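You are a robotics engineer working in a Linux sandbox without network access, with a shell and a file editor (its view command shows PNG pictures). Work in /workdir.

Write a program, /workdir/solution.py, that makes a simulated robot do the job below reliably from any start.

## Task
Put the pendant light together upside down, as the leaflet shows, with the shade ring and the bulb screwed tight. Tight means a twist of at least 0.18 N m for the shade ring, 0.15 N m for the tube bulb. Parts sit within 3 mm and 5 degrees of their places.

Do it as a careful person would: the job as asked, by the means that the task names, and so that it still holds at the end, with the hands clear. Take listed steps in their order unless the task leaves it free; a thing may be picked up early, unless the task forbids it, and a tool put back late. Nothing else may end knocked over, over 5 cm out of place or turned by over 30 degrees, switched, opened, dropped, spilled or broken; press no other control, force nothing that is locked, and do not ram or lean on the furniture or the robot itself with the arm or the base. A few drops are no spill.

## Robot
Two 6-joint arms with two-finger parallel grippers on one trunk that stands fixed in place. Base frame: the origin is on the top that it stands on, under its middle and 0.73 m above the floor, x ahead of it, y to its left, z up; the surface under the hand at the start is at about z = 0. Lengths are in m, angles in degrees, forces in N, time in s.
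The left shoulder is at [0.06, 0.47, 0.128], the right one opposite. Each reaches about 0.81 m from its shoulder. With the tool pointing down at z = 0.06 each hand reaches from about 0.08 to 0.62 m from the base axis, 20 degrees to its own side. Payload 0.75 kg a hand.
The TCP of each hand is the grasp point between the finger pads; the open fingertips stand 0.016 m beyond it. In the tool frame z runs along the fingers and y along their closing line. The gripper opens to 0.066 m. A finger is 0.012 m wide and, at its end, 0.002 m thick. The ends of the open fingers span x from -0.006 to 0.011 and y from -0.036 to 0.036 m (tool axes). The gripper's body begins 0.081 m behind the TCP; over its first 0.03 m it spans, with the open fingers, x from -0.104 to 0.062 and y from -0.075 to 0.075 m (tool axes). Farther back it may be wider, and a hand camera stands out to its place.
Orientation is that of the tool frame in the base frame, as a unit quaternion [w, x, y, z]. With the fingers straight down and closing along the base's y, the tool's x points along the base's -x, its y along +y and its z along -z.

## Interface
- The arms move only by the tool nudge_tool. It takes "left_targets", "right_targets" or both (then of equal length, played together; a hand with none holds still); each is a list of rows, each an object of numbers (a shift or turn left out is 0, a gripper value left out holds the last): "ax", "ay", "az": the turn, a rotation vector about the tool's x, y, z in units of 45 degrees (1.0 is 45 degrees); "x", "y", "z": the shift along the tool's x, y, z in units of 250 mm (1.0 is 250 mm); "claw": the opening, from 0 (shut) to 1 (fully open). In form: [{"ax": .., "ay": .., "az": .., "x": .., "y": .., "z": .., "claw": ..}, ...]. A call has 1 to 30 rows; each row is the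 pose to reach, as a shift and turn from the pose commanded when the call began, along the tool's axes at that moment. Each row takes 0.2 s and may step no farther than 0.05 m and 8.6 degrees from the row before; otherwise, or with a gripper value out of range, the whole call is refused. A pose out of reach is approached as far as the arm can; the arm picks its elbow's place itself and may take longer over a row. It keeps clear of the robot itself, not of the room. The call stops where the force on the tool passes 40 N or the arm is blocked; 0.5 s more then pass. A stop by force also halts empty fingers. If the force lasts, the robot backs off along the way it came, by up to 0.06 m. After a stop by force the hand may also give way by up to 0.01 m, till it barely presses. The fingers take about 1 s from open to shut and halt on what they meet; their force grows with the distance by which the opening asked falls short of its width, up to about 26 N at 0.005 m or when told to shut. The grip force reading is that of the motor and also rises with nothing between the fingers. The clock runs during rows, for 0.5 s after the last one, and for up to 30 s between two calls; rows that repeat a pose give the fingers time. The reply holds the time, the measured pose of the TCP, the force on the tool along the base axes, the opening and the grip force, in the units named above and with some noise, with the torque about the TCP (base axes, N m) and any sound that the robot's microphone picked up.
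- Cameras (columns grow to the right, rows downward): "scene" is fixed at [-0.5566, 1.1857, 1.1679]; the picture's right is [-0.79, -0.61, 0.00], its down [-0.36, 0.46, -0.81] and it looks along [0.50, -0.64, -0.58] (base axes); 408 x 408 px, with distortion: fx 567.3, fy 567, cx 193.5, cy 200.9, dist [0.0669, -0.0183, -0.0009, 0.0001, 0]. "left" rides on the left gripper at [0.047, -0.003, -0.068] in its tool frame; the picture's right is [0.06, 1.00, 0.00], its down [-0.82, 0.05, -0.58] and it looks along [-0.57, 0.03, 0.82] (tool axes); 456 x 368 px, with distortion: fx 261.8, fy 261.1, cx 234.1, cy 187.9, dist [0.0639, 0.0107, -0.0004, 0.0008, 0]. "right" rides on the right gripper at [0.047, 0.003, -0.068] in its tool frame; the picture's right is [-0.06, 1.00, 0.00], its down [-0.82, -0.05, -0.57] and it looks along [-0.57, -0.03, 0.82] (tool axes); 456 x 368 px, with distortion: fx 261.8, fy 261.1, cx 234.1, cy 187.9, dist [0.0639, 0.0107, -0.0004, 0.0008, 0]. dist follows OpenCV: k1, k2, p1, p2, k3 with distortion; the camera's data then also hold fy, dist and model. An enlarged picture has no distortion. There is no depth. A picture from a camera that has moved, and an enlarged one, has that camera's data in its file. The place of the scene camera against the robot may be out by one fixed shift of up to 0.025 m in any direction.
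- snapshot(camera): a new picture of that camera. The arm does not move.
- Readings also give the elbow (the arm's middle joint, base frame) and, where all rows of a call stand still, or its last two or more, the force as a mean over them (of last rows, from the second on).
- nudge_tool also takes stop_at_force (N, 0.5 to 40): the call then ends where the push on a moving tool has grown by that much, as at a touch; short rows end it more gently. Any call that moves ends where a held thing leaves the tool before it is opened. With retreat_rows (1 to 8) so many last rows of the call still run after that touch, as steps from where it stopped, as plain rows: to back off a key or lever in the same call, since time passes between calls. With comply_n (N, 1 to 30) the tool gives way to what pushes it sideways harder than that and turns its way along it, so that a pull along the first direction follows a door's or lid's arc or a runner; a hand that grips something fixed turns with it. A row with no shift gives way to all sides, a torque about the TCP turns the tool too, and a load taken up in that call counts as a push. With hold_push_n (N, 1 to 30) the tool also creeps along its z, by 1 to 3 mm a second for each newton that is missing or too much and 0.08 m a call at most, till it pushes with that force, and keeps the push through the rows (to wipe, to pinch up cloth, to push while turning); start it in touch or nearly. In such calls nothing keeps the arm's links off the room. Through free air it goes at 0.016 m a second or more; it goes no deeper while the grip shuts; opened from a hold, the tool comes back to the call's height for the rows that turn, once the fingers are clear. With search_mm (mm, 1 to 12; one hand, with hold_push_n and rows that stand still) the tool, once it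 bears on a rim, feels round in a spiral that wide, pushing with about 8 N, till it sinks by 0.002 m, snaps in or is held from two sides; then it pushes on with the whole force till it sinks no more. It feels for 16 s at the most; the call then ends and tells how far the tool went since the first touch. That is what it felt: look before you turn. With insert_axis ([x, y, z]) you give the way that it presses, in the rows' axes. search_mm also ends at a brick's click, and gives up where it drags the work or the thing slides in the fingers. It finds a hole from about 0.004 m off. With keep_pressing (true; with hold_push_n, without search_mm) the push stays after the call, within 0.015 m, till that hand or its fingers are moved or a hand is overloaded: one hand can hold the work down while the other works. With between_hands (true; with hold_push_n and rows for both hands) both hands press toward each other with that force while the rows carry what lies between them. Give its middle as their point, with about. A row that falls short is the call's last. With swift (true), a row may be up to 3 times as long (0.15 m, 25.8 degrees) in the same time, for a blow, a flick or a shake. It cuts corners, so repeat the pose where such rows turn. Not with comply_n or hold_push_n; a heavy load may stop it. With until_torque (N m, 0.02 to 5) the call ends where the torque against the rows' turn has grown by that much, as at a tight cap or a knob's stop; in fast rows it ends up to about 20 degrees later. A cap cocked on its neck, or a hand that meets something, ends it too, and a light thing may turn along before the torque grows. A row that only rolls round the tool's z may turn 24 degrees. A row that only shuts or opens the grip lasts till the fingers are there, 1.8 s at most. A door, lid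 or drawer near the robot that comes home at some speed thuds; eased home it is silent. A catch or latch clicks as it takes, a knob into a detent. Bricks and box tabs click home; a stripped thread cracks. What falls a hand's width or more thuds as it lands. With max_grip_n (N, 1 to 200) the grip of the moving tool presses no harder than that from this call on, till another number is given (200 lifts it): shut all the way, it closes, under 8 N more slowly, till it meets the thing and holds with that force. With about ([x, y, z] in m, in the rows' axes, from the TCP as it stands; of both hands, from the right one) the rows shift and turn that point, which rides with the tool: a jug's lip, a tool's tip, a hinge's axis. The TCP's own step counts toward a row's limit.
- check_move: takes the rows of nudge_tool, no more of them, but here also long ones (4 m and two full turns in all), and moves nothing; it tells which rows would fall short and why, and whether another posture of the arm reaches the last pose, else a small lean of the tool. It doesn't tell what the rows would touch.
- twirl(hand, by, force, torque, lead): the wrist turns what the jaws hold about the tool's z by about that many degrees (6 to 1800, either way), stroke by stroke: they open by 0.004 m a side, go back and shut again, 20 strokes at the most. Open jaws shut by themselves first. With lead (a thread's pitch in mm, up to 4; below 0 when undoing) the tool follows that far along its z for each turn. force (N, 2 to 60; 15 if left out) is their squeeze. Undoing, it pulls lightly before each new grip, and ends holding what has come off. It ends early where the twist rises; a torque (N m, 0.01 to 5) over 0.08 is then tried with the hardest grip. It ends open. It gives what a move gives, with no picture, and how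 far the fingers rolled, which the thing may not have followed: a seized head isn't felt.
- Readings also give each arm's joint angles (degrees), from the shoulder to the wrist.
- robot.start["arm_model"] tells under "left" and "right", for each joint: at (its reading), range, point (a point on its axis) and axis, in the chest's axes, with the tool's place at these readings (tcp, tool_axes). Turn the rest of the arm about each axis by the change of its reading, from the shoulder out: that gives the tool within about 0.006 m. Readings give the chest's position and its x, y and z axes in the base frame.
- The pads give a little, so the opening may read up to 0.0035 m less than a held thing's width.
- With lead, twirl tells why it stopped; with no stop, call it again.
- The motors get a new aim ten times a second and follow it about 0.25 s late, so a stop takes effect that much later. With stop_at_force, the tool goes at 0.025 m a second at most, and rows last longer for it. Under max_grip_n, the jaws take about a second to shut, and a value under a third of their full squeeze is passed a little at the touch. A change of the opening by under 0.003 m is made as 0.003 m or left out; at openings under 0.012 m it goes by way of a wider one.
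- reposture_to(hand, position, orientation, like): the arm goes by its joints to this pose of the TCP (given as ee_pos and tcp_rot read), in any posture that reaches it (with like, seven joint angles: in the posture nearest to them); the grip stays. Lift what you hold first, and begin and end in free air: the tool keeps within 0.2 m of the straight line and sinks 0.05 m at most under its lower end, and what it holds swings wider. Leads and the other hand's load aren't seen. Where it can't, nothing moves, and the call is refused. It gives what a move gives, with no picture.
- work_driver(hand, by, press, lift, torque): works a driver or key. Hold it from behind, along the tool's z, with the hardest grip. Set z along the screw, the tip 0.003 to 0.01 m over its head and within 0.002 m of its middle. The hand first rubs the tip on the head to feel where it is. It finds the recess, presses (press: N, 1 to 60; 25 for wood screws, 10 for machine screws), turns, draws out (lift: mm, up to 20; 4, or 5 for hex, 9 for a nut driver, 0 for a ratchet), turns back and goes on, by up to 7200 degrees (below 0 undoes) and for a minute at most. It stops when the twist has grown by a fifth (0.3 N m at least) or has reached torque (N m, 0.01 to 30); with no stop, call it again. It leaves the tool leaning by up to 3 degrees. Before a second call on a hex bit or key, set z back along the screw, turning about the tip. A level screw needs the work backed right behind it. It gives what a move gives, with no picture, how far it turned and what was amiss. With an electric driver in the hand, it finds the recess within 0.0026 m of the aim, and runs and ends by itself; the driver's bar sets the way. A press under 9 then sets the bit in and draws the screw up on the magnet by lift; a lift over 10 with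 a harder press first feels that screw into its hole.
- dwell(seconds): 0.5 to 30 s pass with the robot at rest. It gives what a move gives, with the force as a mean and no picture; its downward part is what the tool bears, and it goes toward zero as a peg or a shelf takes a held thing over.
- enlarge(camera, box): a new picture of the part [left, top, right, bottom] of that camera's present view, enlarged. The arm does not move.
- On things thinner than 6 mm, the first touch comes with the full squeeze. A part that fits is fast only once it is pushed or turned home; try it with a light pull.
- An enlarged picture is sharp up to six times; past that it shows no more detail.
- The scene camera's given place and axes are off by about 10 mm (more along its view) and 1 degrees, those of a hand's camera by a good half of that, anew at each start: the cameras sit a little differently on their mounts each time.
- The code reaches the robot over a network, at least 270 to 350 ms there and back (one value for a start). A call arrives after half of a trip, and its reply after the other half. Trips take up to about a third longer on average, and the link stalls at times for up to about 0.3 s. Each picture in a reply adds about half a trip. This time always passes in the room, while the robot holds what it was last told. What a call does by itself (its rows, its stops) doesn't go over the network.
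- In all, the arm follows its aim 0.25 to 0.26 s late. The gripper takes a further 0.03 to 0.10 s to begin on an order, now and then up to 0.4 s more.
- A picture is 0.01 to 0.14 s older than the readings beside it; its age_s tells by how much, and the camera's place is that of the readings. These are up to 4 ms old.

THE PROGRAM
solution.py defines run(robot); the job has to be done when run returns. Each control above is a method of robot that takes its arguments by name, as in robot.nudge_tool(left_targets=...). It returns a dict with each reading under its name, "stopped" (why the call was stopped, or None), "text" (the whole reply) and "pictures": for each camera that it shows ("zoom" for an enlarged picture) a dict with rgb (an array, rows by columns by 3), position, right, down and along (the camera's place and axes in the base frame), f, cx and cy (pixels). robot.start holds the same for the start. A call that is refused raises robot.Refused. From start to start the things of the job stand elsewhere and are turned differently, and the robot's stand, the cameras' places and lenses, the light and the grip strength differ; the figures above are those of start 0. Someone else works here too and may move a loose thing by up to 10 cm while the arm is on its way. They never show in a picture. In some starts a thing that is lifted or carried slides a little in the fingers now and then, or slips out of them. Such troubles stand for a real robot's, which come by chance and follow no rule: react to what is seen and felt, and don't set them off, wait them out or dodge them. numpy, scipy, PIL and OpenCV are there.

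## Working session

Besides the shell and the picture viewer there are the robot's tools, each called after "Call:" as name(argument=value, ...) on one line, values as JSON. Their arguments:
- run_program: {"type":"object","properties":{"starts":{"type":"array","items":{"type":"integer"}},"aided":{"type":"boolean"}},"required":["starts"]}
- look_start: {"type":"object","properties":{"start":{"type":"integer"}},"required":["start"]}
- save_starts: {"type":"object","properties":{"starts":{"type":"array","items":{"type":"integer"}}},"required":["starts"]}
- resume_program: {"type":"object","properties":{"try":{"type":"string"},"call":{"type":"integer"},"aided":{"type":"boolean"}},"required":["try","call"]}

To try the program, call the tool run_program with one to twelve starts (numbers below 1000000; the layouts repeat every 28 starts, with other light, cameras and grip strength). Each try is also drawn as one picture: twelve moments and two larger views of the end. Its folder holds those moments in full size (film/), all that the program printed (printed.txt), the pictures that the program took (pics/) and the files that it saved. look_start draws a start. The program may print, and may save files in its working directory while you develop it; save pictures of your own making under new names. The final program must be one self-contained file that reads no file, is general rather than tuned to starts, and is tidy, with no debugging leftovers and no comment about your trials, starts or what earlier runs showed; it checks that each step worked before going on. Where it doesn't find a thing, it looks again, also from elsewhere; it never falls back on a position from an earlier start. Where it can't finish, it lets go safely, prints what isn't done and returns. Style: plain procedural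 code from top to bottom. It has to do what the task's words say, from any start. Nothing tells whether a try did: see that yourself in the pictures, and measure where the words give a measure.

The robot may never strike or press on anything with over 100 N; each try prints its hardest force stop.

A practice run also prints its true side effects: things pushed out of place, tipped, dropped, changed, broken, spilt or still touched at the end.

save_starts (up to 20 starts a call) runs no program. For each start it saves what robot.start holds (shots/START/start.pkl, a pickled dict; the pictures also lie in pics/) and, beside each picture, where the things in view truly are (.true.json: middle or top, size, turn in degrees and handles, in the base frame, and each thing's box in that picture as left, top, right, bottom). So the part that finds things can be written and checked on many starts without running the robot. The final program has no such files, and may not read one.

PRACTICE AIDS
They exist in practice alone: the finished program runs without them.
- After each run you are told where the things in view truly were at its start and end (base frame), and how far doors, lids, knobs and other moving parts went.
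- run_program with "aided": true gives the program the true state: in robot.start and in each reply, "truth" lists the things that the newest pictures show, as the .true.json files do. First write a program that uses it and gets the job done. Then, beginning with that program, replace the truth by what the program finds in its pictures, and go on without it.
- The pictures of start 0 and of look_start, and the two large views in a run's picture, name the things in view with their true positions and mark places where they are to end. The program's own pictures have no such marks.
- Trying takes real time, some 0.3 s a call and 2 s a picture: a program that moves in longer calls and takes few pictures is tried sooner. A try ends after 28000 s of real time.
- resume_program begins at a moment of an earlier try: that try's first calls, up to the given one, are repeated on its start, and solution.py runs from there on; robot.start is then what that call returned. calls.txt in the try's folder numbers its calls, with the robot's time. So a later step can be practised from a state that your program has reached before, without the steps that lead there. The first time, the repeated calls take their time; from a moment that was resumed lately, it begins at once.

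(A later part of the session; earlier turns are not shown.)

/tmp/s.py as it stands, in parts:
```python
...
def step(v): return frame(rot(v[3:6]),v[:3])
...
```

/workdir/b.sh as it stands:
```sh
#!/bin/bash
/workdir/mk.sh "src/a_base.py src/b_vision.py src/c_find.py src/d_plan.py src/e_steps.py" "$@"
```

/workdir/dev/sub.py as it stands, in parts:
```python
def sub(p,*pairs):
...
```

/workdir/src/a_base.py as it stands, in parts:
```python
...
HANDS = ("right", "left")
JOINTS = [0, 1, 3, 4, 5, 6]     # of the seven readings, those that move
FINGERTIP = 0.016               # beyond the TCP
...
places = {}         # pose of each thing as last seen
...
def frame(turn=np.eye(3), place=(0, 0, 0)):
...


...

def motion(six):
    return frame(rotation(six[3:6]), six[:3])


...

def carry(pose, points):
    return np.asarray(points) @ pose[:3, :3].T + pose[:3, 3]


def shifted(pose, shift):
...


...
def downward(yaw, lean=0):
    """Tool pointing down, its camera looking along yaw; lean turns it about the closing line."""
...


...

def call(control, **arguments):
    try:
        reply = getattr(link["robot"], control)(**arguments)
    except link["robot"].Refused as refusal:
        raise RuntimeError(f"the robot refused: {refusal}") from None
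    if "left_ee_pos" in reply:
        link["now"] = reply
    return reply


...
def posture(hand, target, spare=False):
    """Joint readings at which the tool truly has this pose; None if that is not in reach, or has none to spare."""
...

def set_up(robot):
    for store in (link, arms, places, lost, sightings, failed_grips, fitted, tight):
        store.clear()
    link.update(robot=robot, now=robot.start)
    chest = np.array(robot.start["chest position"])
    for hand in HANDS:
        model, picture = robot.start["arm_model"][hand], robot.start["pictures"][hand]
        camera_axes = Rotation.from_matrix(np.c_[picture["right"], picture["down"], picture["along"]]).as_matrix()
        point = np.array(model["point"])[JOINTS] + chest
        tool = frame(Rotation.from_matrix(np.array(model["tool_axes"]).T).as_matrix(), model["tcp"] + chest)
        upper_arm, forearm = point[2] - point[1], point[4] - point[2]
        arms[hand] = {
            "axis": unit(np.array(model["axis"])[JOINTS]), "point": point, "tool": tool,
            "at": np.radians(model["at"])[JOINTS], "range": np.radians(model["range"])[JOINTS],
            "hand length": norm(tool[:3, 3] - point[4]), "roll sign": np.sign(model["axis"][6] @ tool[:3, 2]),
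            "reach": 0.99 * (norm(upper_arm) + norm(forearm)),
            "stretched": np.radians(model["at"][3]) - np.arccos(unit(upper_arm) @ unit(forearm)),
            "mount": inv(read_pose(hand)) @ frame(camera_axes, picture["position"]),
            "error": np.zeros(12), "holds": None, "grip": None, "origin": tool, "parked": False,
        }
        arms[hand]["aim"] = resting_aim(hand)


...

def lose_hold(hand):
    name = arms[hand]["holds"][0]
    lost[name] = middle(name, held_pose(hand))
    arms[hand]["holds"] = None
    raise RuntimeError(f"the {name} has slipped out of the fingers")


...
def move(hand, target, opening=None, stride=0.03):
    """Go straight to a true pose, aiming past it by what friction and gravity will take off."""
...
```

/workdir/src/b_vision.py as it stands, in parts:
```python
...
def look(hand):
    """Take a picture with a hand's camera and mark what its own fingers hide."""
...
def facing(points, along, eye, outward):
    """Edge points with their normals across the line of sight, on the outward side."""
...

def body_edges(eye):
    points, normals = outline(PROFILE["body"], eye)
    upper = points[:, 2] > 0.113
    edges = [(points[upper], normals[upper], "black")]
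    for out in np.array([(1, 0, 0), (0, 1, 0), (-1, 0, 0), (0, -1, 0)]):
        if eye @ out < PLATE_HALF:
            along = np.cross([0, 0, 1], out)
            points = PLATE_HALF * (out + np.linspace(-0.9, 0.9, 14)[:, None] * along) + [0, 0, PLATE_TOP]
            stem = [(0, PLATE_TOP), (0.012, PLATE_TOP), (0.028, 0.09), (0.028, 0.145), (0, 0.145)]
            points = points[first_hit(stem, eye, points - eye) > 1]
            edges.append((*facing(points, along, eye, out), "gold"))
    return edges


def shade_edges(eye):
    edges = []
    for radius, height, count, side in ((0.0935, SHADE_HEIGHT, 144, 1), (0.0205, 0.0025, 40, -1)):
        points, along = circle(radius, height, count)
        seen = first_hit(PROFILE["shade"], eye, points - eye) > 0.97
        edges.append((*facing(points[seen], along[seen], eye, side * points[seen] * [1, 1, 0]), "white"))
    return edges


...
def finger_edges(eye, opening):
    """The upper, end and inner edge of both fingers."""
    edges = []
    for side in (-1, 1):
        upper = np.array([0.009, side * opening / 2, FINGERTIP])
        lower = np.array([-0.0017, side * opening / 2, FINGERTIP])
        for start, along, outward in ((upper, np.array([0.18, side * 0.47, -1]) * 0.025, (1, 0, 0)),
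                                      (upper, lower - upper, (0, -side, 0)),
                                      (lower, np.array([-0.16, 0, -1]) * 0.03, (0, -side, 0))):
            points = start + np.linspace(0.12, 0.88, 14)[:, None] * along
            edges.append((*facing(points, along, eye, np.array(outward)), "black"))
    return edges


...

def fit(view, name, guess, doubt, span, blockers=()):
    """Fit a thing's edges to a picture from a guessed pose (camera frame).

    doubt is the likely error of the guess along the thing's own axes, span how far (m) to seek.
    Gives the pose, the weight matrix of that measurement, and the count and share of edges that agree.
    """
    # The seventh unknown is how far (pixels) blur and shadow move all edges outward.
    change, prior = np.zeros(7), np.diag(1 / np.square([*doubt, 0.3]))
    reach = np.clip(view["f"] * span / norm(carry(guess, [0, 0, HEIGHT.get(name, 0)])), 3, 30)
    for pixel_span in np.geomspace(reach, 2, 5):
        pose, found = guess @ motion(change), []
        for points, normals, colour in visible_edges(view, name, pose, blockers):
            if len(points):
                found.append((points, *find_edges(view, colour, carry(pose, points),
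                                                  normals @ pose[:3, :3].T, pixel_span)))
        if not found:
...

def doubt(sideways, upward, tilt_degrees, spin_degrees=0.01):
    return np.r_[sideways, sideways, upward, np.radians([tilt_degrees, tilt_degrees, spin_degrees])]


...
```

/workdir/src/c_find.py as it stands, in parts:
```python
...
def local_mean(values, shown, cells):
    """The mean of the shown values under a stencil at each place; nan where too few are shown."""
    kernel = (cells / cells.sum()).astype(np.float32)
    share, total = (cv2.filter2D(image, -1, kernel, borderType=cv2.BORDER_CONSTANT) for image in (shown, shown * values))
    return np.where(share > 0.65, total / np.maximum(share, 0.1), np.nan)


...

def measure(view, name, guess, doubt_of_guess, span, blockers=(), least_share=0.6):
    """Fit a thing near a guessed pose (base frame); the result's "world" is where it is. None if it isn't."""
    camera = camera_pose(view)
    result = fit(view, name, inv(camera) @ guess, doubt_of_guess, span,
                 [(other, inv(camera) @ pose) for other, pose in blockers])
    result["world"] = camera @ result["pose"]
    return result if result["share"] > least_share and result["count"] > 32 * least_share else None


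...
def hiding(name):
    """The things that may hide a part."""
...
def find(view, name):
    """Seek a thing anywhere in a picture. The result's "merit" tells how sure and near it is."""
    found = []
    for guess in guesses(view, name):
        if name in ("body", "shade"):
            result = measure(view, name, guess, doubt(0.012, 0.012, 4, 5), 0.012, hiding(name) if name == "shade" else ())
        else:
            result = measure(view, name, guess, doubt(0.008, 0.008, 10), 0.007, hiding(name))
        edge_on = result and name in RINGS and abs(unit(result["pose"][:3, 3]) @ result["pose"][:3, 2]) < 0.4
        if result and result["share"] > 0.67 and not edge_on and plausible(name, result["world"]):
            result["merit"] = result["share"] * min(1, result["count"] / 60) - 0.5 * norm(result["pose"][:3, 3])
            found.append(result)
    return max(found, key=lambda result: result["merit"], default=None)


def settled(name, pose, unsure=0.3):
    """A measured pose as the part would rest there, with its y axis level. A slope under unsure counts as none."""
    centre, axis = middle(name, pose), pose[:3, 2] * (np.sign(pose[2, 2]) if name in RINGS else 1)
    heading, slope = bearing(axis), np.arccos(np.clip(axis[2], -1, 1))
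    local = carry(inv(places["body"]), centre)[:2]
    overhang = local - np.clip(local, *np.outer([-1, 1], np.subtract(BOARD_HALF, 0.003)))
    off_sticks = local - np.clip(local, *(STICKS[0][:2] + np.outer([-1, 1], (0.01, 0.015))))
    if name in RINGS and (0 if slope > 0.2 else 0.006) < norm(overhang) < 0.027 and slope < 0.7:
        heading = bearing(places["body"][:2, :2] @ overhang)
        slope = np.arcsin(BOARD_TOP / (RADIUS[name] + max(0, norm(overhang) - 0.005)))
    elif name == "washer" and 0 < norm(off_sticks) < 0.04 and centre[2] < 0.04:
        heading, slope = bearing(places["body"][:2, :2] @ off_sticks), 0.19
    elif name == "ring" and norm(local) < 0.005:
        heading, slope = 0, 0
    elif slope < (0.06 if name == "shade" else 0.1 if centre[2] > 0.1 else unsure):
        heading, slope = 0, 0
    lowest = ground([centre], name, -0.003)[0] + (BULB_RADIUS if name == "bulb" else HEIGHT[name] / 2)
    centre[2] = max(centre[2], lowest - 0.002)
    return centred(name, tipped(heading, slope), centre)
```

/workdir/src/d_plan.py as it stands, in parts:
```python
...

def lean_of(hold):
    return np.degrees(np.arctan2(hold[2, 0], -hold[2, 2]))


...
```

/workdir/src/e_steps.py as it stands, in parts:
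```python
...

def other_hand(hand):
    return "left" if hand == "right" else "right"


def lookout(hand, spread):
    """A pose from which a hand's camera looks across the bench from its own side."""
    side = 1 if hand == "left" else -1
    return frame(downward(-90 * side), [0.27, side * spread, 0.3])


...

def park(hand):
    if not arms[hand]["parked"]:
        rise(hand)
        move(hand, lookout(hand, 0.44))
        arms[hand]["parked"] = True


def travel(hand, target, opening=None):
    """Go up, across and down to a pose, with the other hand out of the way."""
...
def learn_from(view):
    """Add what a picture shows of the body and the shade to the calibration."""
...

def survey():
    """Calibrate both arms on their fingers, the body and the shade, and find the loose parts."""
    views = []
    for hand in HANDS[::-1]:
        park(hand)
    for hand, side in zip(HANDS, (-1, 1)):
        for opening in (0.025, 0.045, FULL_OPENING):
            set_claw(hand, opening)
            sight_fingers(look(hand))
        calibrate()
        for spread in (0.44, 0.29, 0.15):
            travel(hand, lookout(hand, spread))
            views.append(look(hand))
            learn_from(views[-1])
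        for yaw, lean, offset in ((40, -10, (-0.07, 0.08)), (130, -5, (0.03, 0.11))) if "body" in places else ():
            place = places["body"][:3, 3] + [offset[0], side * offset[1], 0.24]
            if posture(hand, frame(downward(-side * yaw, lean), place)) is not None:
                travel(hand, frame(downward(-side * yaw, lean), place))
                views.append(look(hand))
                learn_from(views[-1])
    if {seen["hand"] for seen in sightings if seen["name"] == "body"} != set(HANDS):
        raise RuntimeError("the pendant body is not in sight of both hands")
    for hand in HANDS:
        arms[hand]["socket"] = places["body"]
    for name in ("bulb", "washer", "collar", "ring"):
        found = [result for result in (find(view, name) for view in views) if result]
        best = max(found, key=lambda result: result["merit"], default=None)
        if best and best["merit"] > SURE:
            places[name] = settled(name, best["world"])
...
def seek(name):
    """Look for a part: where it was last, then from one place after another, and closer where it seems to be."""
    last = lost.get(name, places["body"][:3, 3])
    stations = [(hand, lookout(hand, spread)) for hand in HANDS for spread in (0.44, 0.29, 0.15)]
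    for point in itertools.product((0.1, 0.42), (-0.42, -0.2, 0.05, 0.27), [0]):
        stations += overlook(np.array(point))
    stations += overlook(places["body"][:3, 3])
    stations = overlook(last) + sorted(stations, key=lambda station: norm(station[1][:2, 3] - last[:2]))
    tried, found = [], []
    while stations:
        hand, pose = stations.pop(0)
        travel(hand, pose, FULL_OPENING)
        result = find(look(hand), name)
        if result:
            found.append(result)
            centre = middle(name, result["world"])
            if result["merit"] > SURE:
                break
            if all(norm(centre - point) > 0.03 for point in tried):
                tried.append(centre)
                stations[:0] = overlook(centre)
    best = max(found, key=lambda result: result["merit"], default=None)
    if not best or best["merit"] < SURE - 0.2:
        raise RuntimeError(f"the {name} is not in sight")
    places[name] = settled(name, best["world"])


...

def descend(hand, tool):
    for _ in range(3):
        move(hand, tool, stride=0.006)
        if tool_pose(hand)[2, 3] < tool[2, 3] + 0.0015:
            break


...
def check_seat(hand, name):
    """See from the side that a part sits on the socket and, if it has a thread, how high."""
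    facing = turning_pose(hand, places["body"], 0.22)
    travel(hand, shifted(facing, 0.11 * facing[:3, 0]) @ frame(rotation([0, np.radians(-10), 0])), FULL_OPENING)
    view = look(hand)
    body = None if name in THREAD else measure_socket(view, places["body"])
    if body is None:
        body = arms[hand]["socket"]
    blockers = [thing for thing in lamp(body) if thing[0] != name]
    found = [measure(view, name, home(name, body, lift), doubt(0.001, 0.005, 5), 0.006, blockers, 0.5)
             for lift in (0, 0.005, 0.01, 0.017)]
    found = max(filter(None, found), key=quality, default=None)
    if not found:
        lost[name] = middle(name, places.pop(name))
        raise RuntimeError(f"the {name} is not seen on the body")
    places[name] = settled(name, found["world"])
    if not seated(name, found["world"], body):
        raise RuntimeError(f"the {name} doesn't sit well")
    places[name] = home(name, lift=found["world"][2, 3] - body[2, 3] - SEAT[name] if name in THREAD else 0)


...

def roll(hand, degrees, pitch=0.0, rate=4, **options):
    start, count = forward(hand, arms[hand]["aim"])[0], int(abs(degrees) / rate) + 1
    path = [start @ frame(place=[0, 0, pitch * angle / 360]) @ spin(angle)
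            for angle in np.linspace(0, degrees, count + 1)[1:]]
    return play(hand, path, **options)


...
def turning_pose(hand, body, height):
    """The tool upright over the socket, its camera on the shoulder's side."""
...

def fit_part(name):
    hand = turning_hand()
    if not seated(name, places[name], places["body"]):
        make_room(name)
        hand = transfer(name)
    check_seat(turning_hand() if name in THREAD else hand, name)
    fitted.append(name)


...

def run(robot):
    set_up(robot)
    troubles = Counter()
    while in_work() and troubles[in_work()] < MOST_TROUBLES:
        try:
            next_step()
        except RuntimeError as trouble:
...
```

```bash
cd /workdir; sed -i -E 's/\brise\(hand\)/go_up(hand)/' src/e_steps.py; cat > /tmp/e.py <<'EOF'
exec(open('dev/sub.py').read())
sub('a_base.py',
('''JOINTS = [0, 1, 3, 4, 5, 6] ''','''SIDE = {"right": -1, "left": 1}
JOINTS = [0, 1, 3, 4, 5, 6] '''),
('''def motion(six):
''','''def motion(six):
    """The pose that a shift and a rotation vector give."""
'''),
('''def carry(pose, points):
''','''def carry(pose, points):
    """Points of a pose's own frame, in the frame around it."""
'''),
('''def call(control, **arguments):
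''','''def call(control, **arguments):
    """Use one of the robot's controls and keep its readings."""
'''),
('''def set_up(robot):
''','''def set_up(robot):
    """Begin with nothing known but the robot's own description of its arms and cameras."""
'''),
('''def lose_hold(hand):
''','''def lose_hold(hand):
    """Note where the held part got away, and break off the step."""
'''))
sub('b_vision.py',
('''        lower = np.array([-0.0017''','''        under = np.array([-0.0017'''),
('(upper, lower - upper,','(upper, under - upper,'),('(lower, np.array([-0.16','(under, np.array([-0.16'),
('def fit(view, name, guess, doubt, span','def fit(view, name, guess, unsure, span'),
('    doubt is the likely error','    unsure is the likely error'),('[*doubt, 0.3]','[*unsure, 0.3]'),
('''def body_edges(eye):
''','''def body_edges(eye):
    """The socket's outline and the far edges of the plate."""
'''),
('''def shade_edges(eye):
''','''def shade_edges(eye):
    """Where the shade's white inside ends, at its rim and at its hole."""
'''),
('''def doubt(sideways, upward, tilt_degrees, spin_degrees=0.01):
''','''def doubt(sideways, upward, tilt_degrees, spin_degrees=0.01):
    """The likely errors of a pose, along and about its own axes."""
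'''))
sub('c_find.py',
('''    share, total = (cv2.filter2D(image, -1, kernel, borderType=cv2.BORDER_CONSTANT) for image in (shown, shown * values))
''','''    share, total = (cv2.filter2D(image, -1, kernel, borderType=cv2.BORDER_CONSTANT)
                    for image in (shown, shown * values))
'''),
('''            result = measure(view, name, guess, doubt(0.012, 0.012, 4, 5), 0.012, hiding(name) if name == "shade" else ())
''','''            blockers = hiding(name) if name == "shade" else ()
            result = measure(view, name, guess, doubt(0.012, 0.012, 4, 5), 0.012, blockers)
'''),
('doubt_of_guess','unsure'),
('''def settled(name, pose, unsure=0.3):
    """A measured pose as the part would rest there, with its y axis level. A slope under unsure counts as none."""''',
'''def settled(name, pose, least_slope=0.3):
    """A measured pose as the part would rest there, with its y axis level. A lesser slope counts as none."""'''),
('0.1 if centre[2] > 0.1 else unsure)','0.1 if centre[2] > 0.1 else least_slope)'))
sub('d_plan.py',
('''def lean_of(hold):
''','''def lean_of(hold):
    """Degrees by which the tool leans from the axis of the part that it holds."""
'''))
sub('e_steps.py',
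('''    side = 1 if hand == "left" else -1
    return frame(downward(-90 * side), [0.27, side * spread, 0.3])
''','''    return frame(downward(-90 * SIDE[hand]), [0.27, SIDE[hand] * spread, 0.3])
'''),
('''def park(hand):
''','''def park(hand):
    """Take a hand aside, clear of the work."""
'''),
('''def survey():
''','''def survey_stations(hand):
    """Poses to look from: across the bench and then, if the body is found, near it from two more sides."""
    for spread in SPREADS:
        yield lookout(hand, spread)
    if "body" in places:
        for yaw, lean, x, y in ((40, -10, -0.07, 0.08), (130, -5, 0.03, 0.11)):
            pose = frame(downward(-SIDE[hand] * yaw, lean), places["body"][:3, 3] + [x, SIDE[hand] * y, 0.24])
            if posture(hand, pose) is not None:
                yield pose


def survey():
'''),
('''    for hand, side in zip(HANDS, (-1, 1)):
''','''    for hand in HANDS:
'''),
('''        for spread in (0.44, 0.29, 0.15):
            travel(hand, lookout(hand, spread))
            views.append(look(hand))
            learn_from(views[-1])
        for yaw, lean, offset in ((40, -10, (-0.07, 0.08)), (130, -5, (0.03, 0.11))) if "body" in places else ():
            place = places["body"][:3, 3] + [offset[0], side * offset[1], 0.24]
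            if posture(hand, frame(downward(-side * yaw, lean), place)) is not None:
                travel(hand, frame(downward(-side * yaw, lean), place))
                views.append(look(hand))
                learn_from(views[-1])
''','''        for pose in survey_stations(hand):
            travel(hand, pose)
            views.append(look(hand))
            learn_from(views[-1])
'''),
('for hand in HANDS for spread in (0.44, 0.29, 0.15)]','for hand in HANDS for spread in SPREADS]'),
('move(hand, lookout(hand, 0.44))','move(hand, lookout(hand, SPREADS[0]))'),
('''def other_hand(hand):''','''SPREADS = (0.44, 0.29, 0.15)    # how far to its side a hand stands when it looks across the bench


def other_hand(hand):'''),
('''def descend(hand, tool):
''','''def descend(hand, tool):
    """Go down slowly to a pose, and again if friction holds the tool above it."""
'''),
('''    facing = turning_pose(hand, places["body"], 0.22)
    travel(hand, shifted(facing, 0.11 * facing[:3, 0])''','''    above = turning_pose(hand, places["body"], 0.22)
    travel(hand, shifted(above, 0.11 * above[:3, 0])'''),
('''def roll(hand, degrees, pitch=0.0, rate=4, **options):
''','''def roll(hand, degrees, pitch=0.0, rate=4, **options):
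    """Turn the tool about its z, rate degrees a row, following a thread's pitch. True if a torque ended it."""
'''),
('''def fit_part(name):
''','''def fit_part(name):
    """Put a part on the body, unless it is there already, and see that it sits."""
'''),
('''def run(robot):
''','''def run(robot):
    """Work step by step; after a trouble, clear the hands and go on from how things are then."""
'''))
EOF
python3 /tmp/e.py; awk 'length>120{print FILENAME": "FNR": "$0}' src/*.py; grep -n "rise(" src/*.py; ./b.sh
```

```text
(no output)
```

Call:
run_program(starts=[65,66,67,68,69,70,71,72,73,74,75,76], aided=true)

```text
start 65: the program ran to its end; ended at 803 s after 426 calls; force stops 0; side effects: none; picture: runs/037_start65/film.png
truly, at the start (base frame, m): brass collar middle [0.461, -0.145, 0.018], turned -162.0 degrees; enamel shade middle [0.245, 0.207, 0.034], turned -147.0 degrees; fibre washer middle [0.375, -0.15, 0.022], turned -90.0 degrees; shade ring middle [0.21, -0.236, 0.019], turned 141.0 degrees; tube bulb middle [0.377, -0.423, 0.022], turned 130.0 degrees; pendant body middle [0.315, -0.01, 0.077], turned -90.0 degrees; light kit board middle [0.315, -0.01, 0.017], turned -90.0 degrees
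truly, at the end (base frame, m): enamel shade middle [0.315, -0.009, 0.145], turned -45.0 degrees; fibre washer middle [0.315, -0.01, 0.129], turned -166.0 degrees; shade ring middle [0.315, -0.01, 0.138], turned 75.0 degrees; tube bulb middle [0.315, -0.01, 0.176], turned -76.0 degrees; leaflet middle [0.568, 0.37, 0.133], turned -90.0 degrees
Trouble: the shade doesn't go on.
The pendant light is together.

start 66: the program ran to its end; ended at 750 s after 377 calls; force stops 0; side effects: none; picture: runs/037_start66/film.png
truly, at the start (base frame, m): brass collar middle [0.129, -0.192, 0.018], turned -86.0 degrees; enamel shade middle [0.273, 0.337, 0.034], turned -45.0 degrees; fibre washer middle [0.325, -0.1, 0.022], turned -90.0 degrees; shade ring middle [0.247, -0.204, 0.019], turned -66.0 degrees; tube bulb middle [0.129, -0.043, 0.034], turned 70.0 degrees; pendant body middle [0.265, 0.04, 0.077], turned -90.0 degrees; light kit board middle [0.265, 0.04, 0.017], turned -90.0 degrees; leaflet middle [0.518, 0.42, 0.133], turned -90.0 degrees
truly, at the end (base frame, m): enamel shade middle [0.265, 0.04, 0.145], turned -96.0 degrees; fibre washer middle [0.266, 0.04, 0.129], turned 125.0 degrees; shade ring middle [0.265, 0.04, 0.138], turned -34.0 degrees; tube bulb middle [0.265, 0.04, 0.176], turned -83.0 degrees; leaflet middle [0.518, 0.42, 0.133], turned -90.0 degrees
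The pendant light is together.

start 67: the program ran to its end; ended at 804 s after 403 calls; force stops 0; side effects: none; picture: runs/037_start67/film.png
truly, at the start (base frame, m): brass collar middle [0.132, -0.243, 0.018], turned -16.0 degrees; enamel shade middle [0.261, 0.251, 0.034], turned -109.0 degrees; fibre washer middle [0.325, -0.15, 0.022], turned -90.0 degrees; shade ring middle [0.407, -0.246, 0.019], turned -57.0 degrees; tube bulb middle [0.398, -0.165, 0.034], turned -121.0 degrees; pendant body middle [0.265, -0.01, 0.077], turned -90.0 degrees; light kit board middle [0.265, -0.01, 0.017], turned -90.0 degrees; leaflet middle [0.518, 0.37, 0.133], turned -90.0 degrees
truly, at the end (base frame, m): enamel shade middle [0.266, -0.01, 0.145], turned -133.0 degrees; fibre washer middle [0.264, -0.01, 0.129], turned -77.0 degrees; shade ring middle [0.265, -0.01, 0.138], turned 75.0 degrees; tube bulb middle [0.265, -0.01, 0.176], turned -125.0 degrees; leaflet middle [0.518, 0.37, 0.133], turned -90.0 degrees
Trouble: the washer is not seen in the fingers.
Clearing the right hand: the washer has slipped out of the fingers.
Trouble: the fingers missed the washer.
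The pendant light is together.

start 68: the program ran to its end; ended at 833 s after 405 calls; force stops 0; side effects: none; picture: runs/037_start68/film.png
truly, at the start (base frame, m): brass collar middle [0.156, -0.052, 0.015], turned 8.0 degrees; enamel shade middle [0.282, 0.261, 0.034], turned -152.0 degrees; fibre washer middle [0.375, -0.1, 0.022], turned -90.0 degrees; shade ring middle [0.29, -0.262, 0.019], turned -112.0 degrees; tube bulb middle [0.312, -0.168, 0.034], turned -89.0 degrees; pendant body middle [0.315, 0.04, 0.077], turned -90.0 degrees; light kit board middle [0.315, 0.04, 0.017], turned -90.0 degrees; leaflet middle [0.568, 0.42, 0.133], turned -90.0 degrees
truly, at the end (base frame, m): enamel shade middle [0.314, 0.04, 0.145], turned -173.0 degrees; fibre washer middle [0.315, 0.039, 0.129], turned -178.0 degrees; shade ring middle [0.315, 0.04, 0.138], turned 171.0 degrees; tube bulb middle [0.315, 0.04, 0.176], turned -135.0 degrees; leaflet middle [0.568, 0.42, 0.133], turned -90.0 degrees
Trouble: the bulb is no longer there.
Trouble: the ring is no longer there.
The pendant light is together.

start 69: the program ran to its end; ended at 740 s after 366 calls; force stops 0; side effects: none; picture: runs/037_start69/film.png
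truly, at the start (base frame, m): brass collar middle [0.167, -0.169, 0.018], turned 90.0 degrees; enamel shade middle [0.273, 0.27, 0.034], turned 28.0 degrees; fibre washer middle [0.375, -0.1, 0.022], turned -90.0 degrees; shade ring middle [0.307, -0.173, 0.019], turned -99.0 degrees; tube bulb middle [0.269, -0.248, 0.034], turned -7.0 degrees; pendant body middle [0.315, 0.04, 0.077], turned -90.0 degrees; light kit board middle [0.315, 0.04, 0.017], turned -90.0 degrees; leaflet middle [0.568, 0.42, 0.133], turned -90.0 degrees
truly, at the end (base frame, m): enamel shade middle [0.316, 0.041, 0.145], turned 26.0 degrees; fibre washer middle [0.316, 0.04, 0.129], turned -178.0 degrees; shade ring middle [0.315, 0.04, 0.138], turned -143.0 degrees; tube bulb middle [0.315, 0.04, 0.176], turned 119.0 degrees; leaflet middle [0.568, 0.42, 0.133], turned -90.0 degrees
The pendant light is together.

start 70: the program ran to its end; ended at 708 s after 350 calls; force stops 0; side effects: none; picture: runs/037_start70/film.png
truly, at the start (base frame, m): brass collar middle [0.268, -0.336, 0.013], turned 92.0 degrees; enamel shade middle [0.264, 0.261, 0.034], turned -114.0 degrees; fibre washer middle [0.325, -0.15, 0.022], turned -90.0 degrees; shade ring middle [0.176, -0.2, 0.019], turned -94.0 degrees; tube bulb middle [0.374, -0.24, 0.034], turned -85.0 degrees; leaflet middle [0.518, 0.37, 0.133], turned -90.0 degrees; pendant body middle [0.265, -0.01, 0.077], turned -90.0 degrees; light kit board middle [0.265, -0.01, 0.017], turned -90.0 degrees; orange-banded battery pack middle [0.7, 0.73, 0.193], turned -82.0 degrees
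truly, at the end (base frame, m): enamel shade middle [0.266, -0.009, 0.145], turned -122.0 degrees; shade ring middle [0.265, -0.01, 0.138], turned 178.0 degrees; tube bulb middle [0.265, -0.01, 0.176], turned -104.0 degrees; leaflet middle [0.518, 0.37, 0.133], turned -90.0 degrees
The pendant light is together.

start 71: the program ran to its end; ended at 733 s after 364 calls; force stops 0; side effects: none; picture: runs/037_start71/film.png
truly, at the start (base frame, m): brass collar middle [0.19, -0.147, 0.018], turned -19.0 degrees; enamel shade middle [0.27, 0.207, 0.034], turned -103.0 degrees; fibre washer middle [0.375, -0.15, 0.022], turned -90.0 degrees; shade ring middle [0.206, 0.007, 0.019], turned -30.0 degrees; tube bulb middle [0.3, -0.168, 0.034], turned 87.0 degrees; pendant body middle [0.315, -0.01, 0.077], turned -90.0 degrees; light kit board middle [0.315, -0.01, 0.017], turned -90.0 degrees; leaflet middle [0.568, 0.37, 0.133], turned -90.0 degrees
truly, at the end (base frame, m): enamel shade middle [0.315, -0.009, 0.145], turned -103.0 degrees; fibre washer middle [0.316, -0.01, 0.129], turned -137.0 degrees; shade ring middle [0.315, -0.01, 0.138], turned -37.0 degrees; tube bulb middle [0.315, -0.01, 0.176], turned -42.0 degrees; leaflet middle [0.568, 0.37, 0.133], turned -90.0 degrees
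The pendant light is together.

start 72: the program ran to its end; ended at 1537 s after 697 calls; force stops 0; side effects: none; picture: runs/037_start72/film.png
truly, at the start (base frame, m): brass collar middle [0.262, -0.318, 0.018], turned 65.0 degrees; enamel shade middle [0.296, 0.196, 0.034], turned 132.0 degrees; fibre washer middle [0.375, -0.15, 0.022], turned -90.0 degrees; shade ring middle [0.211, -0.04, 0.019], turned 93.0 degrees; tube bulb middle [0.342, -0.342, 0.022], turned -3.0 degrees; leaflet middle [0.568, 0.37, 0.133], turned -90.0 degrees; pendant body middle [0.315, -0.01, 0.077], turned -90.0 degrees; light kit board middle [0.315, -0.01, 0.017], turned -90.0 degrees
truly, at the end (base frame, m): enamel shade middle [0.315, -0.011, 0.145], turned 84.0 degrees; fibre washer middle [0.315, -0.011, 0.129], turned 25.0 degrees; shade ring middle [0.315, -0.01, 0.138], turned -165.0 degrees; tube bulb middle [0.315, -0.01, 0.176], turned -109.0 degrees; leaflet middle [0.568, 0.37, 0.133], turned -90.0 degrees
Trouble: the ring is not both tight and home.
Trouble: the ring is not both tight and home.
Trouble: the ring doesn't sit well.
The pendant light is together.

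start 73: the program ran to its end; ended at 715 s after 363 calls; force stops 0; side effects: none; picture: runs/037_start73/film.png
truly, at the start (base frame, m): brass collar middle [0.129, -0.018, 0.018], turned 65.0 degrees; enamel shade middle [0.215, 0.244, 0.034], turned -72.0 degrees; fibre washer middle [0.325, -0.15, 0.022], turned -90.0 degrees; shade ring middle [0.126, -0.162, 0.019], turned -152.0 degrees; tube bulb middle [0.409, -0.211, 0.034], turned -103.0 degrees; pendant body middle [0.265, -0.01, 0.077], turned -90.0 degrees; light kit board middle [0.265, -0.01, 0.017], turned -90.0 degrees; leaflet middle [0.518, 0.37, 0.133], turned -90.0 degrees; tile kit board middle [0.115, -0.01, -0.119], turned -90.0 degrees
truly, at the end (base frame, m): enamel shade middle [0.264, -0.01, 0.145], turned -98.0 degrees; fibre washer middle [0.266, -0.01, 0.129], turned 93.0 degrees; shade ring middle [0.265, -0.01, 0.138], turned 129.0 degrees; tube bulb middle [0.265, -0.01, 0.176], turned -112.0 degrees; leaflet middle [0.518, 0.37, 0.133], turned -90.0 degrees
The pendant light is together.

start 74: the program ran to its end; ended at 719 s after 364 calls; force stops 0; side effects: none; picture: runs/037_start74/film.png
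truly, at the start (base frame, m): brass collar middle [0.423, -0.375, 0.006], turned -30.0 degrees; enamel shade middle [0.354, 0.173, 0.034], turned -90.0 degrees; fibre washer middle [0.375, -0.15, 0.022], turned -90.0 degrees; shade ring middle [0.243, -0.137, 0.019], turned -171.0 degrees; tube bulb middle [0.463, -0.144, 0.034], turned 166.0 degrees; pendant body middle [0.315, -0.01, 0.077], turned -90.0 degrees; light kit board middle [0.315, -0.01, 0.017], turned -90.0 degrees
truly, at the end (base frame, m): enamel shade middle [0.314, -0.011, 0.145], turned -103.0 degrees; fibre washer middle [0.315, -0.011, 0.129], turned 104.0 degrees; shade ring middle [0.315, -0.01, 0.138], turned 101.0 degrees; tube bulb middle [0.315, -0.01, 0.176], turned -132.0 degrees; leaflet middle [0.568, 0.37, 0.133], turned -90.0 degrees
The pendant light is together.

start 75: the program ran to its end; ended at 718 s after 369 calls; force stops 0; side effects: none; picture: runs/037_start75/film.png
truly, at the start (base frame, m): brass collar middle [0.433, -0.368, 0.018], turned 61.0 degrees; enamel shade middle [0.225, 0.155, 0.034], turned -112.0 degrees; fibre washer middle [0.375, -0.2, 0.022], turned -90.0 degrees; shade ring middle [0.347, -0.378, 0.016], turned -53.0 degrees; tube bulb middle [0.446, -0.258, 0.034], turned -51.0 degrees; leaflet middle [0.568, 0.32, 0.133], turned -90.0 degrees; pendant body middle [0.315, -0.06, 0.077], turned -90.0 degrees; light kit board middle [0.315, -0.06, 0.017], turned -90.0 degrees
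truly, at the end (base frame, m): enamel shade middle [0.314, -0.059, 0.145], turned -117.0 degrees; fibre washer middle [0.314, -0.06, 0.129], turned -117.0 degrees; shade ring middle [0.315, -0.06, 0.138], turned 42.0 degrees; tube bulb middle [0.315, -0.06, 0.176], turned -168.0 degrees; leaflet middle [0.568, 0.32, 0.133], turned -90.0 degrees
The pendant light is together.

start 76: the program ran to its end; ended at 748 s after 357 calls; force stops 0; side effects: none; picture: runs/037_start76/film.png
truly, at the start (base frame, m): brass collar middle [0.349, -0.114, 0.018], turned 5.0 degrees; enamel shade middle [0.21, 0.275, 0.034], turned 177.0 degrees; fibre washer middle [0.275, -0.1, 0.022], turned -90.0 degrees; shade ring middle [0.126, -0.079, 0.019], turned 177.0 degrees; tube bulb middle [0.2, -0.314, 0.022], turned -78.0 degrees; pendant body middle [0.215, 0.04, 0.077], turned -90.0 degrees; light kit board middle [0.215, 0.04, 0.017], turned -90.0 degrees; leaflet middle [0.468, 0.42, 0.133], turned -90.0 degrees
truly, at the end (base frame, m): enamel shade middle [0.215, 0.041, 0.145], turned 108.0 degrees; fibre washer middle [0.215, 0.04, 0.129], turned -143.0 degrees; shade ring middle [0.215, 0.04, 0.138], turned 62.0 degrees; tube bulb middle [0.215, 0.04, 0.176], turned 125.0 degrees; leaflet middle [0.468, 0.42, 0.133], turned -90.0 degrees
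The pendant light is together.
```

```bash
cd /workdir; awk '/PICK.*ring/{n++} n>=1' runs/037_start72/trace.txt | grep -v "claw right 0.063" | awk '/claw right 0 w/{c++; if(c>2&&c%5)next} {print}' | cut -c1-150 | head -75
```

```text
 77  149 PICK right ring False
 80  160   again ring s84 n90 [-105.1  -32.9   22.4] t0 true [-104  -30   19] t0
 82  163   again ring s87 n97 [-105.1  -33.    22.3] t0 true [-104  -30   19] t0
 85  168   claw right 0 w 0.0523 tcp [-103.   -32.5   31. ] true [-104  -31   19] t0
 88  172   hold ring s100 n99 [ 5.5 -0.  17.9] lean -13.1 side -0.0 | [-114.1  -38.1   82.2] t2 true [-114  -36   83] t0
 92  184   hold ring s100 n99 [ 5.5 -0.  17.9] lean -13.1 side -0.0 | [ -96.7 -139.9   74.7] t0 true [ -99 -140   74] t1
 95  189   claw right 0.066 w 0.0659 tcp [-107.4 -145.4   28.2] true [-109 -144   19] t0
 97  194 laid [-107.5 -145.8   21.9] t0 true [-109 -144   19] t0
100  204 socket left s93 n56 [-0.2  0.5  1. ]
100  204 PICK left shade True
103  209   again shade s98 n65 [-19.2 206.   33.8] t0 true [-19 206  34] t0
105  211   again shade s100 n65 [-19.6 205.6  33.4] t0 true [-19 206  34] t0
108  216   claw left 0 w 0.0035 tcp [-16.  298.4  56.9] true [-25 207  34] t0
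111  220   hold shade s100 n33 [  9.  -92.6  47.7] lean -0.4 side 0.3 | [-25.8 207.   91.8] t1 true [-26 208  93] t1
115  226   hold shade s93 n31 [  9.  -92.6  47.7] lean -0.4 side 0.3 | [  0.4   0.1 184.9] t1 true [ -1   1 186] t2
115  226   down True [ -0.2  -0.  185.2] t1 true [ -1   1 186] t2
118  230   lowered [ -0.5  -0.6 173.4] t0 true [ -1   0 174] t2 F [4.0, -6.0, -0.1]
119  230   hold shade s93 n31 [  9.  -92.6  47.7] lean -0.4 side 0.3 | [ -0.5  -0.6 173.4] t0 true [ -1   0 174] t2
119  230   down False [ -0.5  -0.6 173.4] t0 true [ -1   0 174] t2
127  240   lowered [ -0.8  -0.5 147.9] t0 true [ -2   0 149] t1 F [4.5, -3.9, 0.3]
128  240   hold shade s95 n22 [  9.  -92.6  47.7] lean -0.4 side 0.3 | [ -0.8  -0.5 147.9] t0 true [ -2   0 149] t1
129  242   claw left 0.026 w 0.0265 tcp [ -8.2  92.2 174.5] true [ -1   0 146] t0
132  246 SEAT shade s76 n80 z+0.0 true [ -1   0 146] t0
136  259 socket right s100 n53 [-0.6 -1.6  2.7]
136  259 PICK right washer True
139  264   again washer s90 n104 [  61.2 -140.6   27. ] t0 true [  60 -140   22] t0
141  267   again washer s90 n87 [  60.9 -140.6   25.3] t0 true [  60 -140   22] t0
147  277   claw right 0 w 0.0515 tcp [  69.9 -141.5   30.2] true [  60 -139   22] t0
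150  281   hold washer s97 n82 [ 3.7 -0.  12.6] lean 30.0 side 0.4 | [  81.9 -145.5   84.2] t1 true [  82 -147   83] t0
154  288   hold washer s100 n84 [ 2.1 -0.  14.2] lean 32.9 side 0.4 | [  0.5  -0.4 166.3] t3 true [  2  -1 166] t2
154  288   down True [  1.3  -0.2 165.9] t3 true [  2  -1 166] t2
156  290   hold washer s100 n84 [ 2.1 -0.  14.2] lean 32.9 side 0.4 | [  1.6  -0.2 164.1] t0 true [  1  -1 165] t1
156  290   down True [  0.7  -0.4 164.2] t0 true [  1  -1 165] t1
162  297   lowered [ -0.3  -0.2 153. ] t1 true [  0  -1 154] t2 F [0.1, 0.7, 0.0]
163  297   hold washer s100 n84 [ 2.1 -0.  14.2] lean 32.9 side 0.4 | [ -0.3  -0.2 153. ] t1 true [  0  -1 154] t2
163  297   down True [ -0.1  -0.1 153.3] t1 true [  0  -1 154] t2
170  306   lowered [  0.4  -0.  131.9] t1 true [  1  -1 132] t2 F [0.2, 1.6, 1.6]
171  306   hold washer s100 n36 [ 2.1 -0.  14.2] lean 32.9 side 0.4 | [  0.4  -0.  131.9] t1 true [  1   0 132] t2
172  307   claw right 0.066 w 0.0659 tcp [  6.8  -7.4 140.4] true [  0   0 129] t0
176  315 SEAT washer s96 n96 z+0.0 true [  0  -1 129] t0
179  320 socket right s83 n35 [-0.8 -0.5  2.7]
182  323 socket right s83 n36 [-1.  -1.1  1.9]
182  323 PICK right ring True
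185  328   again ring s95 n101 [-109.5 -147.7   22.3] t0 true [-109 -144   19] t0
187  330   again ring s94 n106 [-109.5 -148.2   21.9] t0 true [-109 -144   19] t0
193  340   hold ring s100 n98 [ 5.2 -0.  18.7] lean -13.3 side 0.0 | [-113.  -156.7   80.5] t2 true [-113 -154   81] t0
197  346   hold ring s87 n73 [ 5.2 -0.  18.7] lean -13.3 side 0.0 | [  1.   -0.8 170.6] t1 true [  3   1 169] t2
197  346   down True [  0.7  -0.8 170.8] t1 true [  3   1 169] t2
200  350   lowered [  0.7  -0.4 159.4] t1 true [  2   1 158] t2 F [0.1, 0.7, 1.9]
201  350   hold ring s88 n72 [ 5.2 -0.  18.7] lean -13.3 side 0.0 | [  0.7  -0.4 159.4] t1 true [  2   1 158] t2
201  350   down True [  0.8  -1.3 159.7] t1 true [  2   1 158] t2
209  360   lowered [ -0.3   0.2 148.4] t0 true [  1   3 147] t6 F [0.6, 3.4, 7.8]
210  360   hold ring s82 n39 [ 5.3 -0.4 19. ] lean -18.1 side 0.1 | [  0.3   0.6 148. ] t5 true [  1   3 147] t7
211  362   claw right 0.066 w 0.0659 tcp [  0.3   0.1 158.4] true [  1   2 144] t13
215  367 SEAT ring s79 n59 z+4.0 true [  1   2 144] t13
231  411   claw right 0 w 0.0519 tcp [ -0.8  -1.4 153.8] true [  1  -1 138] t0
279  564   claw right 0 w 0.0511 tcp [ -0.3  -1.6 156.2] true [  0  -1 138] t0
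296  622   claw right 0.066 w 0.0659 tcp [  0.6  -1.2 156.8] true [  1   1 138] t0
301  629 SEAT ring s100 n71 z-0.1 true [  1   1 138] t0
301  629 PICK right ring True
303  634   again ring s96 n59 [ -1.2  -0.8 141.3] t0 true [  1   1 138] t0
305  636   again ring s97 n68 [ -0.   -0.7 142.3] t0 true [  1   1 138] t0
315  651   hold ring s97 n93 [ 7.5 -0.1 18.8] lean -12.6 side 0.4 | [ -5.5 -12.4 201.2] t2 true [ -4 -11 200] t1
318  656   hold ring s100 n103 [ 7.9  0.1 26.3] lean -5.2 side -0.1 | [-101.2 -203.4   70.2] t8 true [-102 -200   69] t7
321  662   claw right 0.066 w 0.0659 tcp [-107.9 -192.6   40.8] true [-108 -191   19] t0
329  678   hold ring s80 n77 [-4.8 -0.  13.7] lean 42.0 side -0.1 | [ -91.  -219.5   99.8] t80 true [ -91 -215  100] t81
332  684   claw right 0.066 w 0.0655 tcp [-103.4 -196.9   43.9] true [-103 -190   39] t90
340  702   hold ring s85 n34 [-3.  -0.9  6.1] lean 134.3 side 2.1 | [ -77.9 -243.4   74. ] t10 true [ -77 -242   75] t169
343  708   claw right 0.066 w 0.0659 tcp [-102.  -202.    29.8] true [-106 -191   19] t180
345  713 laid over [-106.  -195.1   23.7] t0 true [-106 -191   19] t180
345  713 TROUBLE s85 n34 RuntimeError: the ring is not both tight and home ['screw']
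346  714   claw right 0.0719 w 0.0659 tcp [ -74.3 -250.6  203. ] true [-106 -191   19] t180
349  721 SEAT washer s97 n97 z+0.0 true [  0  -1 129] t0
352  725 socket right s78 n33 [-1.2 -0.3  1.4]
355  728 socket right s88 n37 [-1.5 -0.8  2.4]
```

```bash
cd /workdir; awk '/PICK.*shade/{n++} n>=1{print} /SEAT shade/{exit}' runs/037_start65/trace.txt | cut -c1-150; awk '/PICK.*washer/{n++} n>=1{print} /SEAT washer/{exit}' runs/037_start67/trace.txt | cut -c1-150 | head -24
```

```text
 82  150 PICK left shade True
 85  155   again shade s100 n71 [-72.7 215.2  32.6] t0 true [-70 217  34] t0
 87  157   again shade s100 n58 [-72.5 215.6  33.1] t0 true [-70 217  34] t0
 90  162   claw left 0 w 0.0027 tcp [-93.5 305.   55. ] true [-82 217  34] t1
 93  166   hold shade s100 n20 [ 12.  -93.8  48.6] lean -0.3 side 1.3 | [-80.2 211.5  88.8] t1 true [-80 217  94] t0
 97  173   hold shade s85 n17 [ 12.  -93.8  48.6] lean -0.3 side 1.3 | [ -0.2  -1.  186.8] t0 true [ -3   3 190] t2
 97  173   down False [ -0.2  -1.  186.8] t0 true [ -3   3 190] t2
103  180   lowered [  0.1  -0.3 171.9] t1 true [ -3   3 176] t2 F [0.2, 0.2, -0.7]
104  180   hold shade s85 n17 [ 12.  -93.8  48.6] lean -0.3 side 1.3 | [  0.1  -0.3 171.9] t1 true [ -3   3 176] t2
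104  180   down False [  0.1  -0.3 171.9] t1 true [ -3   3 176] t2
112  188   lowered [  1.5  -2.2 147.5] t0 true [ -1   1 153] t1 F [3.0, -4.8, 1.3]
113  188   hold shade none [ 12.  -93.8  48.6] lean -0.3 side 1.3 | [  1.5  -2.2 147.5] t0 true [ -1   1 153] t1
116  194   hold shade s100 n20 [ 11.2 -93.5  48.7] lean 0.1 side 0.9 | [-68.8 104.9 191. ] t1 true [-71 110 195] t2
119  198   hold shade s100 n20 [ 11.2 -93.5  48.7] lean 0.1 side 0.9 | [  1.3   0.7 185.6] t0 true [ -2   4 189] t2
119  198   down False [  1.3   0.7 185.6] t0 true [ -2   4 189] t2
123  202   lowered [  0.4  -0.2 173.1] t0 true [ -3   3 177] t2 F [1.0, -1.1, -0.9]
124  202   hold shade s100 n20 [ 11.2 -93.5  48.7] lean 0.1 side 0.9 | [  0.4  -0.2 173.1] t0 true [ -3   3 177] t2
124  202   down False [  0.4  -0.2 173.1] t0 true [ -3   3 177] t2
131  210   lowered [  1.4  -2.1 146.5] t0 true [ -2   1 152] t1 F [4.1, -5.1, 0.4]
132  210   hold shade none [ 11.2 -93.5  48.7] lean 0.1 side 0.9 | [  1.4  -2.1 146.5] t0 true [ -2   1 151] t1
135  216   hold shade s100 n20 [ 11.3 -93.   48.1] lean 0.4 side 0.5 | [-70.3 105.4 191.9] t1 true [-71 110 195] t2
138  220   hold shade s100 n20 [ 11.3 -93.   48.1] lean 0.4 side 0.5 | [  0.3   0.2 185.5] t0 true [ -2   3 189] t1
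138  220   down False [  0.3   0.2 185.5] t0 true [ -2   3 189] t1
141  223   lowered [  0.    0.  174.5] t0 true [ -2   3 178] t1 F [-0.1, -0.5, 0.0]
142  223   hold shade s100 n20 [ 11.3 -93.   48.1] lean 0.4 side 0.5 | [  0.    0.  174.5] t0 true [ -2   3 178] t1
142  223   down False [  0.    0.  174.5] t0 true [ -2   3 178] t1
150  232   lowered [  1.1  -1.6 146. ] t0 true [ -1   1 150] t1 F [0.9, -1.9, -0.4]
151  232   hold shade none [ 11.3 -93.   48.1] lean 0.4 side 0.5 | [  1.1  -1.6 146. ] t0 true [ -1   1 150] t1
154  237   hold shade s100 n20 [ 11.1 -93.2  48.6] lean 0.8 side 0.6 | [-69.7 105.4 191.5] t1 true [-70 110 195] t1
154  237 TROUBLE s100 n20 RuntimeError: the shade doesn't go on ['fit_part', 'transfer', 'put_on']
158  249   hold shade s100 n20 [ 11.1 -93.2  48.6] lean 0.8 side 0.6 | [-33.3 199.9  91.4] t0 true [-30 201  95] t1
161  254   claw left 0.026 w 0.0264 tcp [-112.7  150.8   59.4] true [-31 201  34] t0
163  257 laid [-34.7 202.1  33.9] t0 true [-31 201  34] t0
164  258   claw left 0.0324 w 0.0324 tcp [-112.   150.5  189.3] true [-31 201  34] t0
167  269 socket left s74 n47 [-1.5  2.5  1.7]
167  269 PICK left shade True
170  275   again shade s100 n69 [-33.9 199.9  33.4] t0 true [-31 201  34] t0
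172  276   again shade s100 n58 [-33.8 200.2  33. ] t0 true [-31 201  34] t0
175  282   claw left 0 w 0.0024 tcp [-30.8 290.4  56. ] true [-23 202  34] t0
178  285   hold shade s100 n26 [ -6.5 -92.1  48.9] lean -0.4 side -0.4 | [-22.5 200.   88.7] t1 true [-22 204  92] t1
182  292   hold shade s100 n27 [ -5.2 -91.3  51. ] lean -2.0 side -0.8 | [  1.2  -1.4 188.4] t1 true [  0   1 190] t1
182  292   down False [  1.2  -1.4 188.4] t1 true [  0   1 190] t1
191  302   lowered [  1.7  -0.5 169.6] t2 true [  1   2 171] t1 F [1.3, -0.8, -1.1]
192  302   hold shade s100 n27 [ -5.2 -91.3  51. ] lean -2.0 side -0.8 | [  1.7  -0.5 169.6] t2 true [  1   2 171] t1
192  302   down False [  1.7  -0.5 169.6] t2 true [  1   2 171] t1
204  315   lowered [  1.   -1.1 147.8] t2 true [  0   1 150] t1 F [2.7, -5.2, 0.5]
205  315   hold shade s100 n22 [ -5.9 -91.8  49.9] lean -1.4 side -0.2 | [  1.5  -1.4 148.9] t1 true [  0   1 150] t1
206  317   claw left 0.026 w 0.0264 tcp [ 10.1  90.9 176.4] true [  0   1 146] t0
209  321 SEAT shade s73 n78 z+0.0 true [  0   1 146] t0
140  247 PICK right washer True
143  252   again washer s88 n85 [  60.3 -141.6   24.8] t0 true [  60 -140   22] t0
145  255   again washer s84 n84 [  60.7 -142.2   24.5] t0 true [  60 -140   22] t0
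148  262   claw right 0 w 0.0513 tcp [  64.8 -141.7   32. ] true [  60 -140   22] t0
151  265   hold washer none [ 2.2 -0.1 13. ] lean 14.8 side -0.0 | [  71.2 -144.8   82.2] t0 true [  72 -145   21] t15
151  265 TROUBLE none RuntimeError: the washer is not seen in the fingers ['fit_part', 'transfer', 'pick_up']
152  265 STOP stopped in row 1 (right hand): the held thing left the tool; the commanded pose is now the measured one
153  270   claw right 0.026 w 0.0258 tcp [  77.  -146.    97.3] true [  72 -145   21] t15
157  279 sought washer [  72.4 -145.9   22.6] t11 true [  72 -145   21] t15
160  285 socket right s100 n48 [ 0.  -1.2  1.8]
160  285 PICK right washer True
163  291   again washer s94 n91 [  72.3 -145.4   24. ] t11 true [  72 -145   21] t15
167  303   again washer s72 n102 [  73.  -146.4   23.2] t11 true [  72 -145   21] t15
169  305   again washer s84 n122 [  73.1 -146.6   22.4] t11 true [  72 -145   21] t15
172  312   claw right 0 w 0.0319 tcp [  74.4 -141.1   35.8] true [  71 -148   25] t25
173  314   claw right 0.066 w 0.0657 tcp [  73.4 -143.    34.3] true [  72 -157   19] t11
173  314 TROUBLE s84 n122 RuntimeError: the fingers missed the washer ['fit_part', 'transfer', 'pick_up', 'take_hold']
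174  315   claw right 0.0717 w 0.0657 tcp [  73.3 -143.2   34.1] true [  72 -158   19] t11
180  330 socket right s100 n48 [ 0.7 -1.6  2.7]
180  330 PICK right washer True
183  336   again washer s90 n96 [  72.8 -160.9   22. ] t11 true [  72 -159   19] t11
187  346   again washer s96 n93 [  72.5 -162.1   22.3] t11 true [  72 -159   19] t11
189  348   again washer s91 n88 [  72.  -161.9   22.4] t11 true [  72 -159   19] t11
194  357   again washer s90 n114 [  72.3 -161.5   22. ] t11 true [  72 -159   19] t11
```

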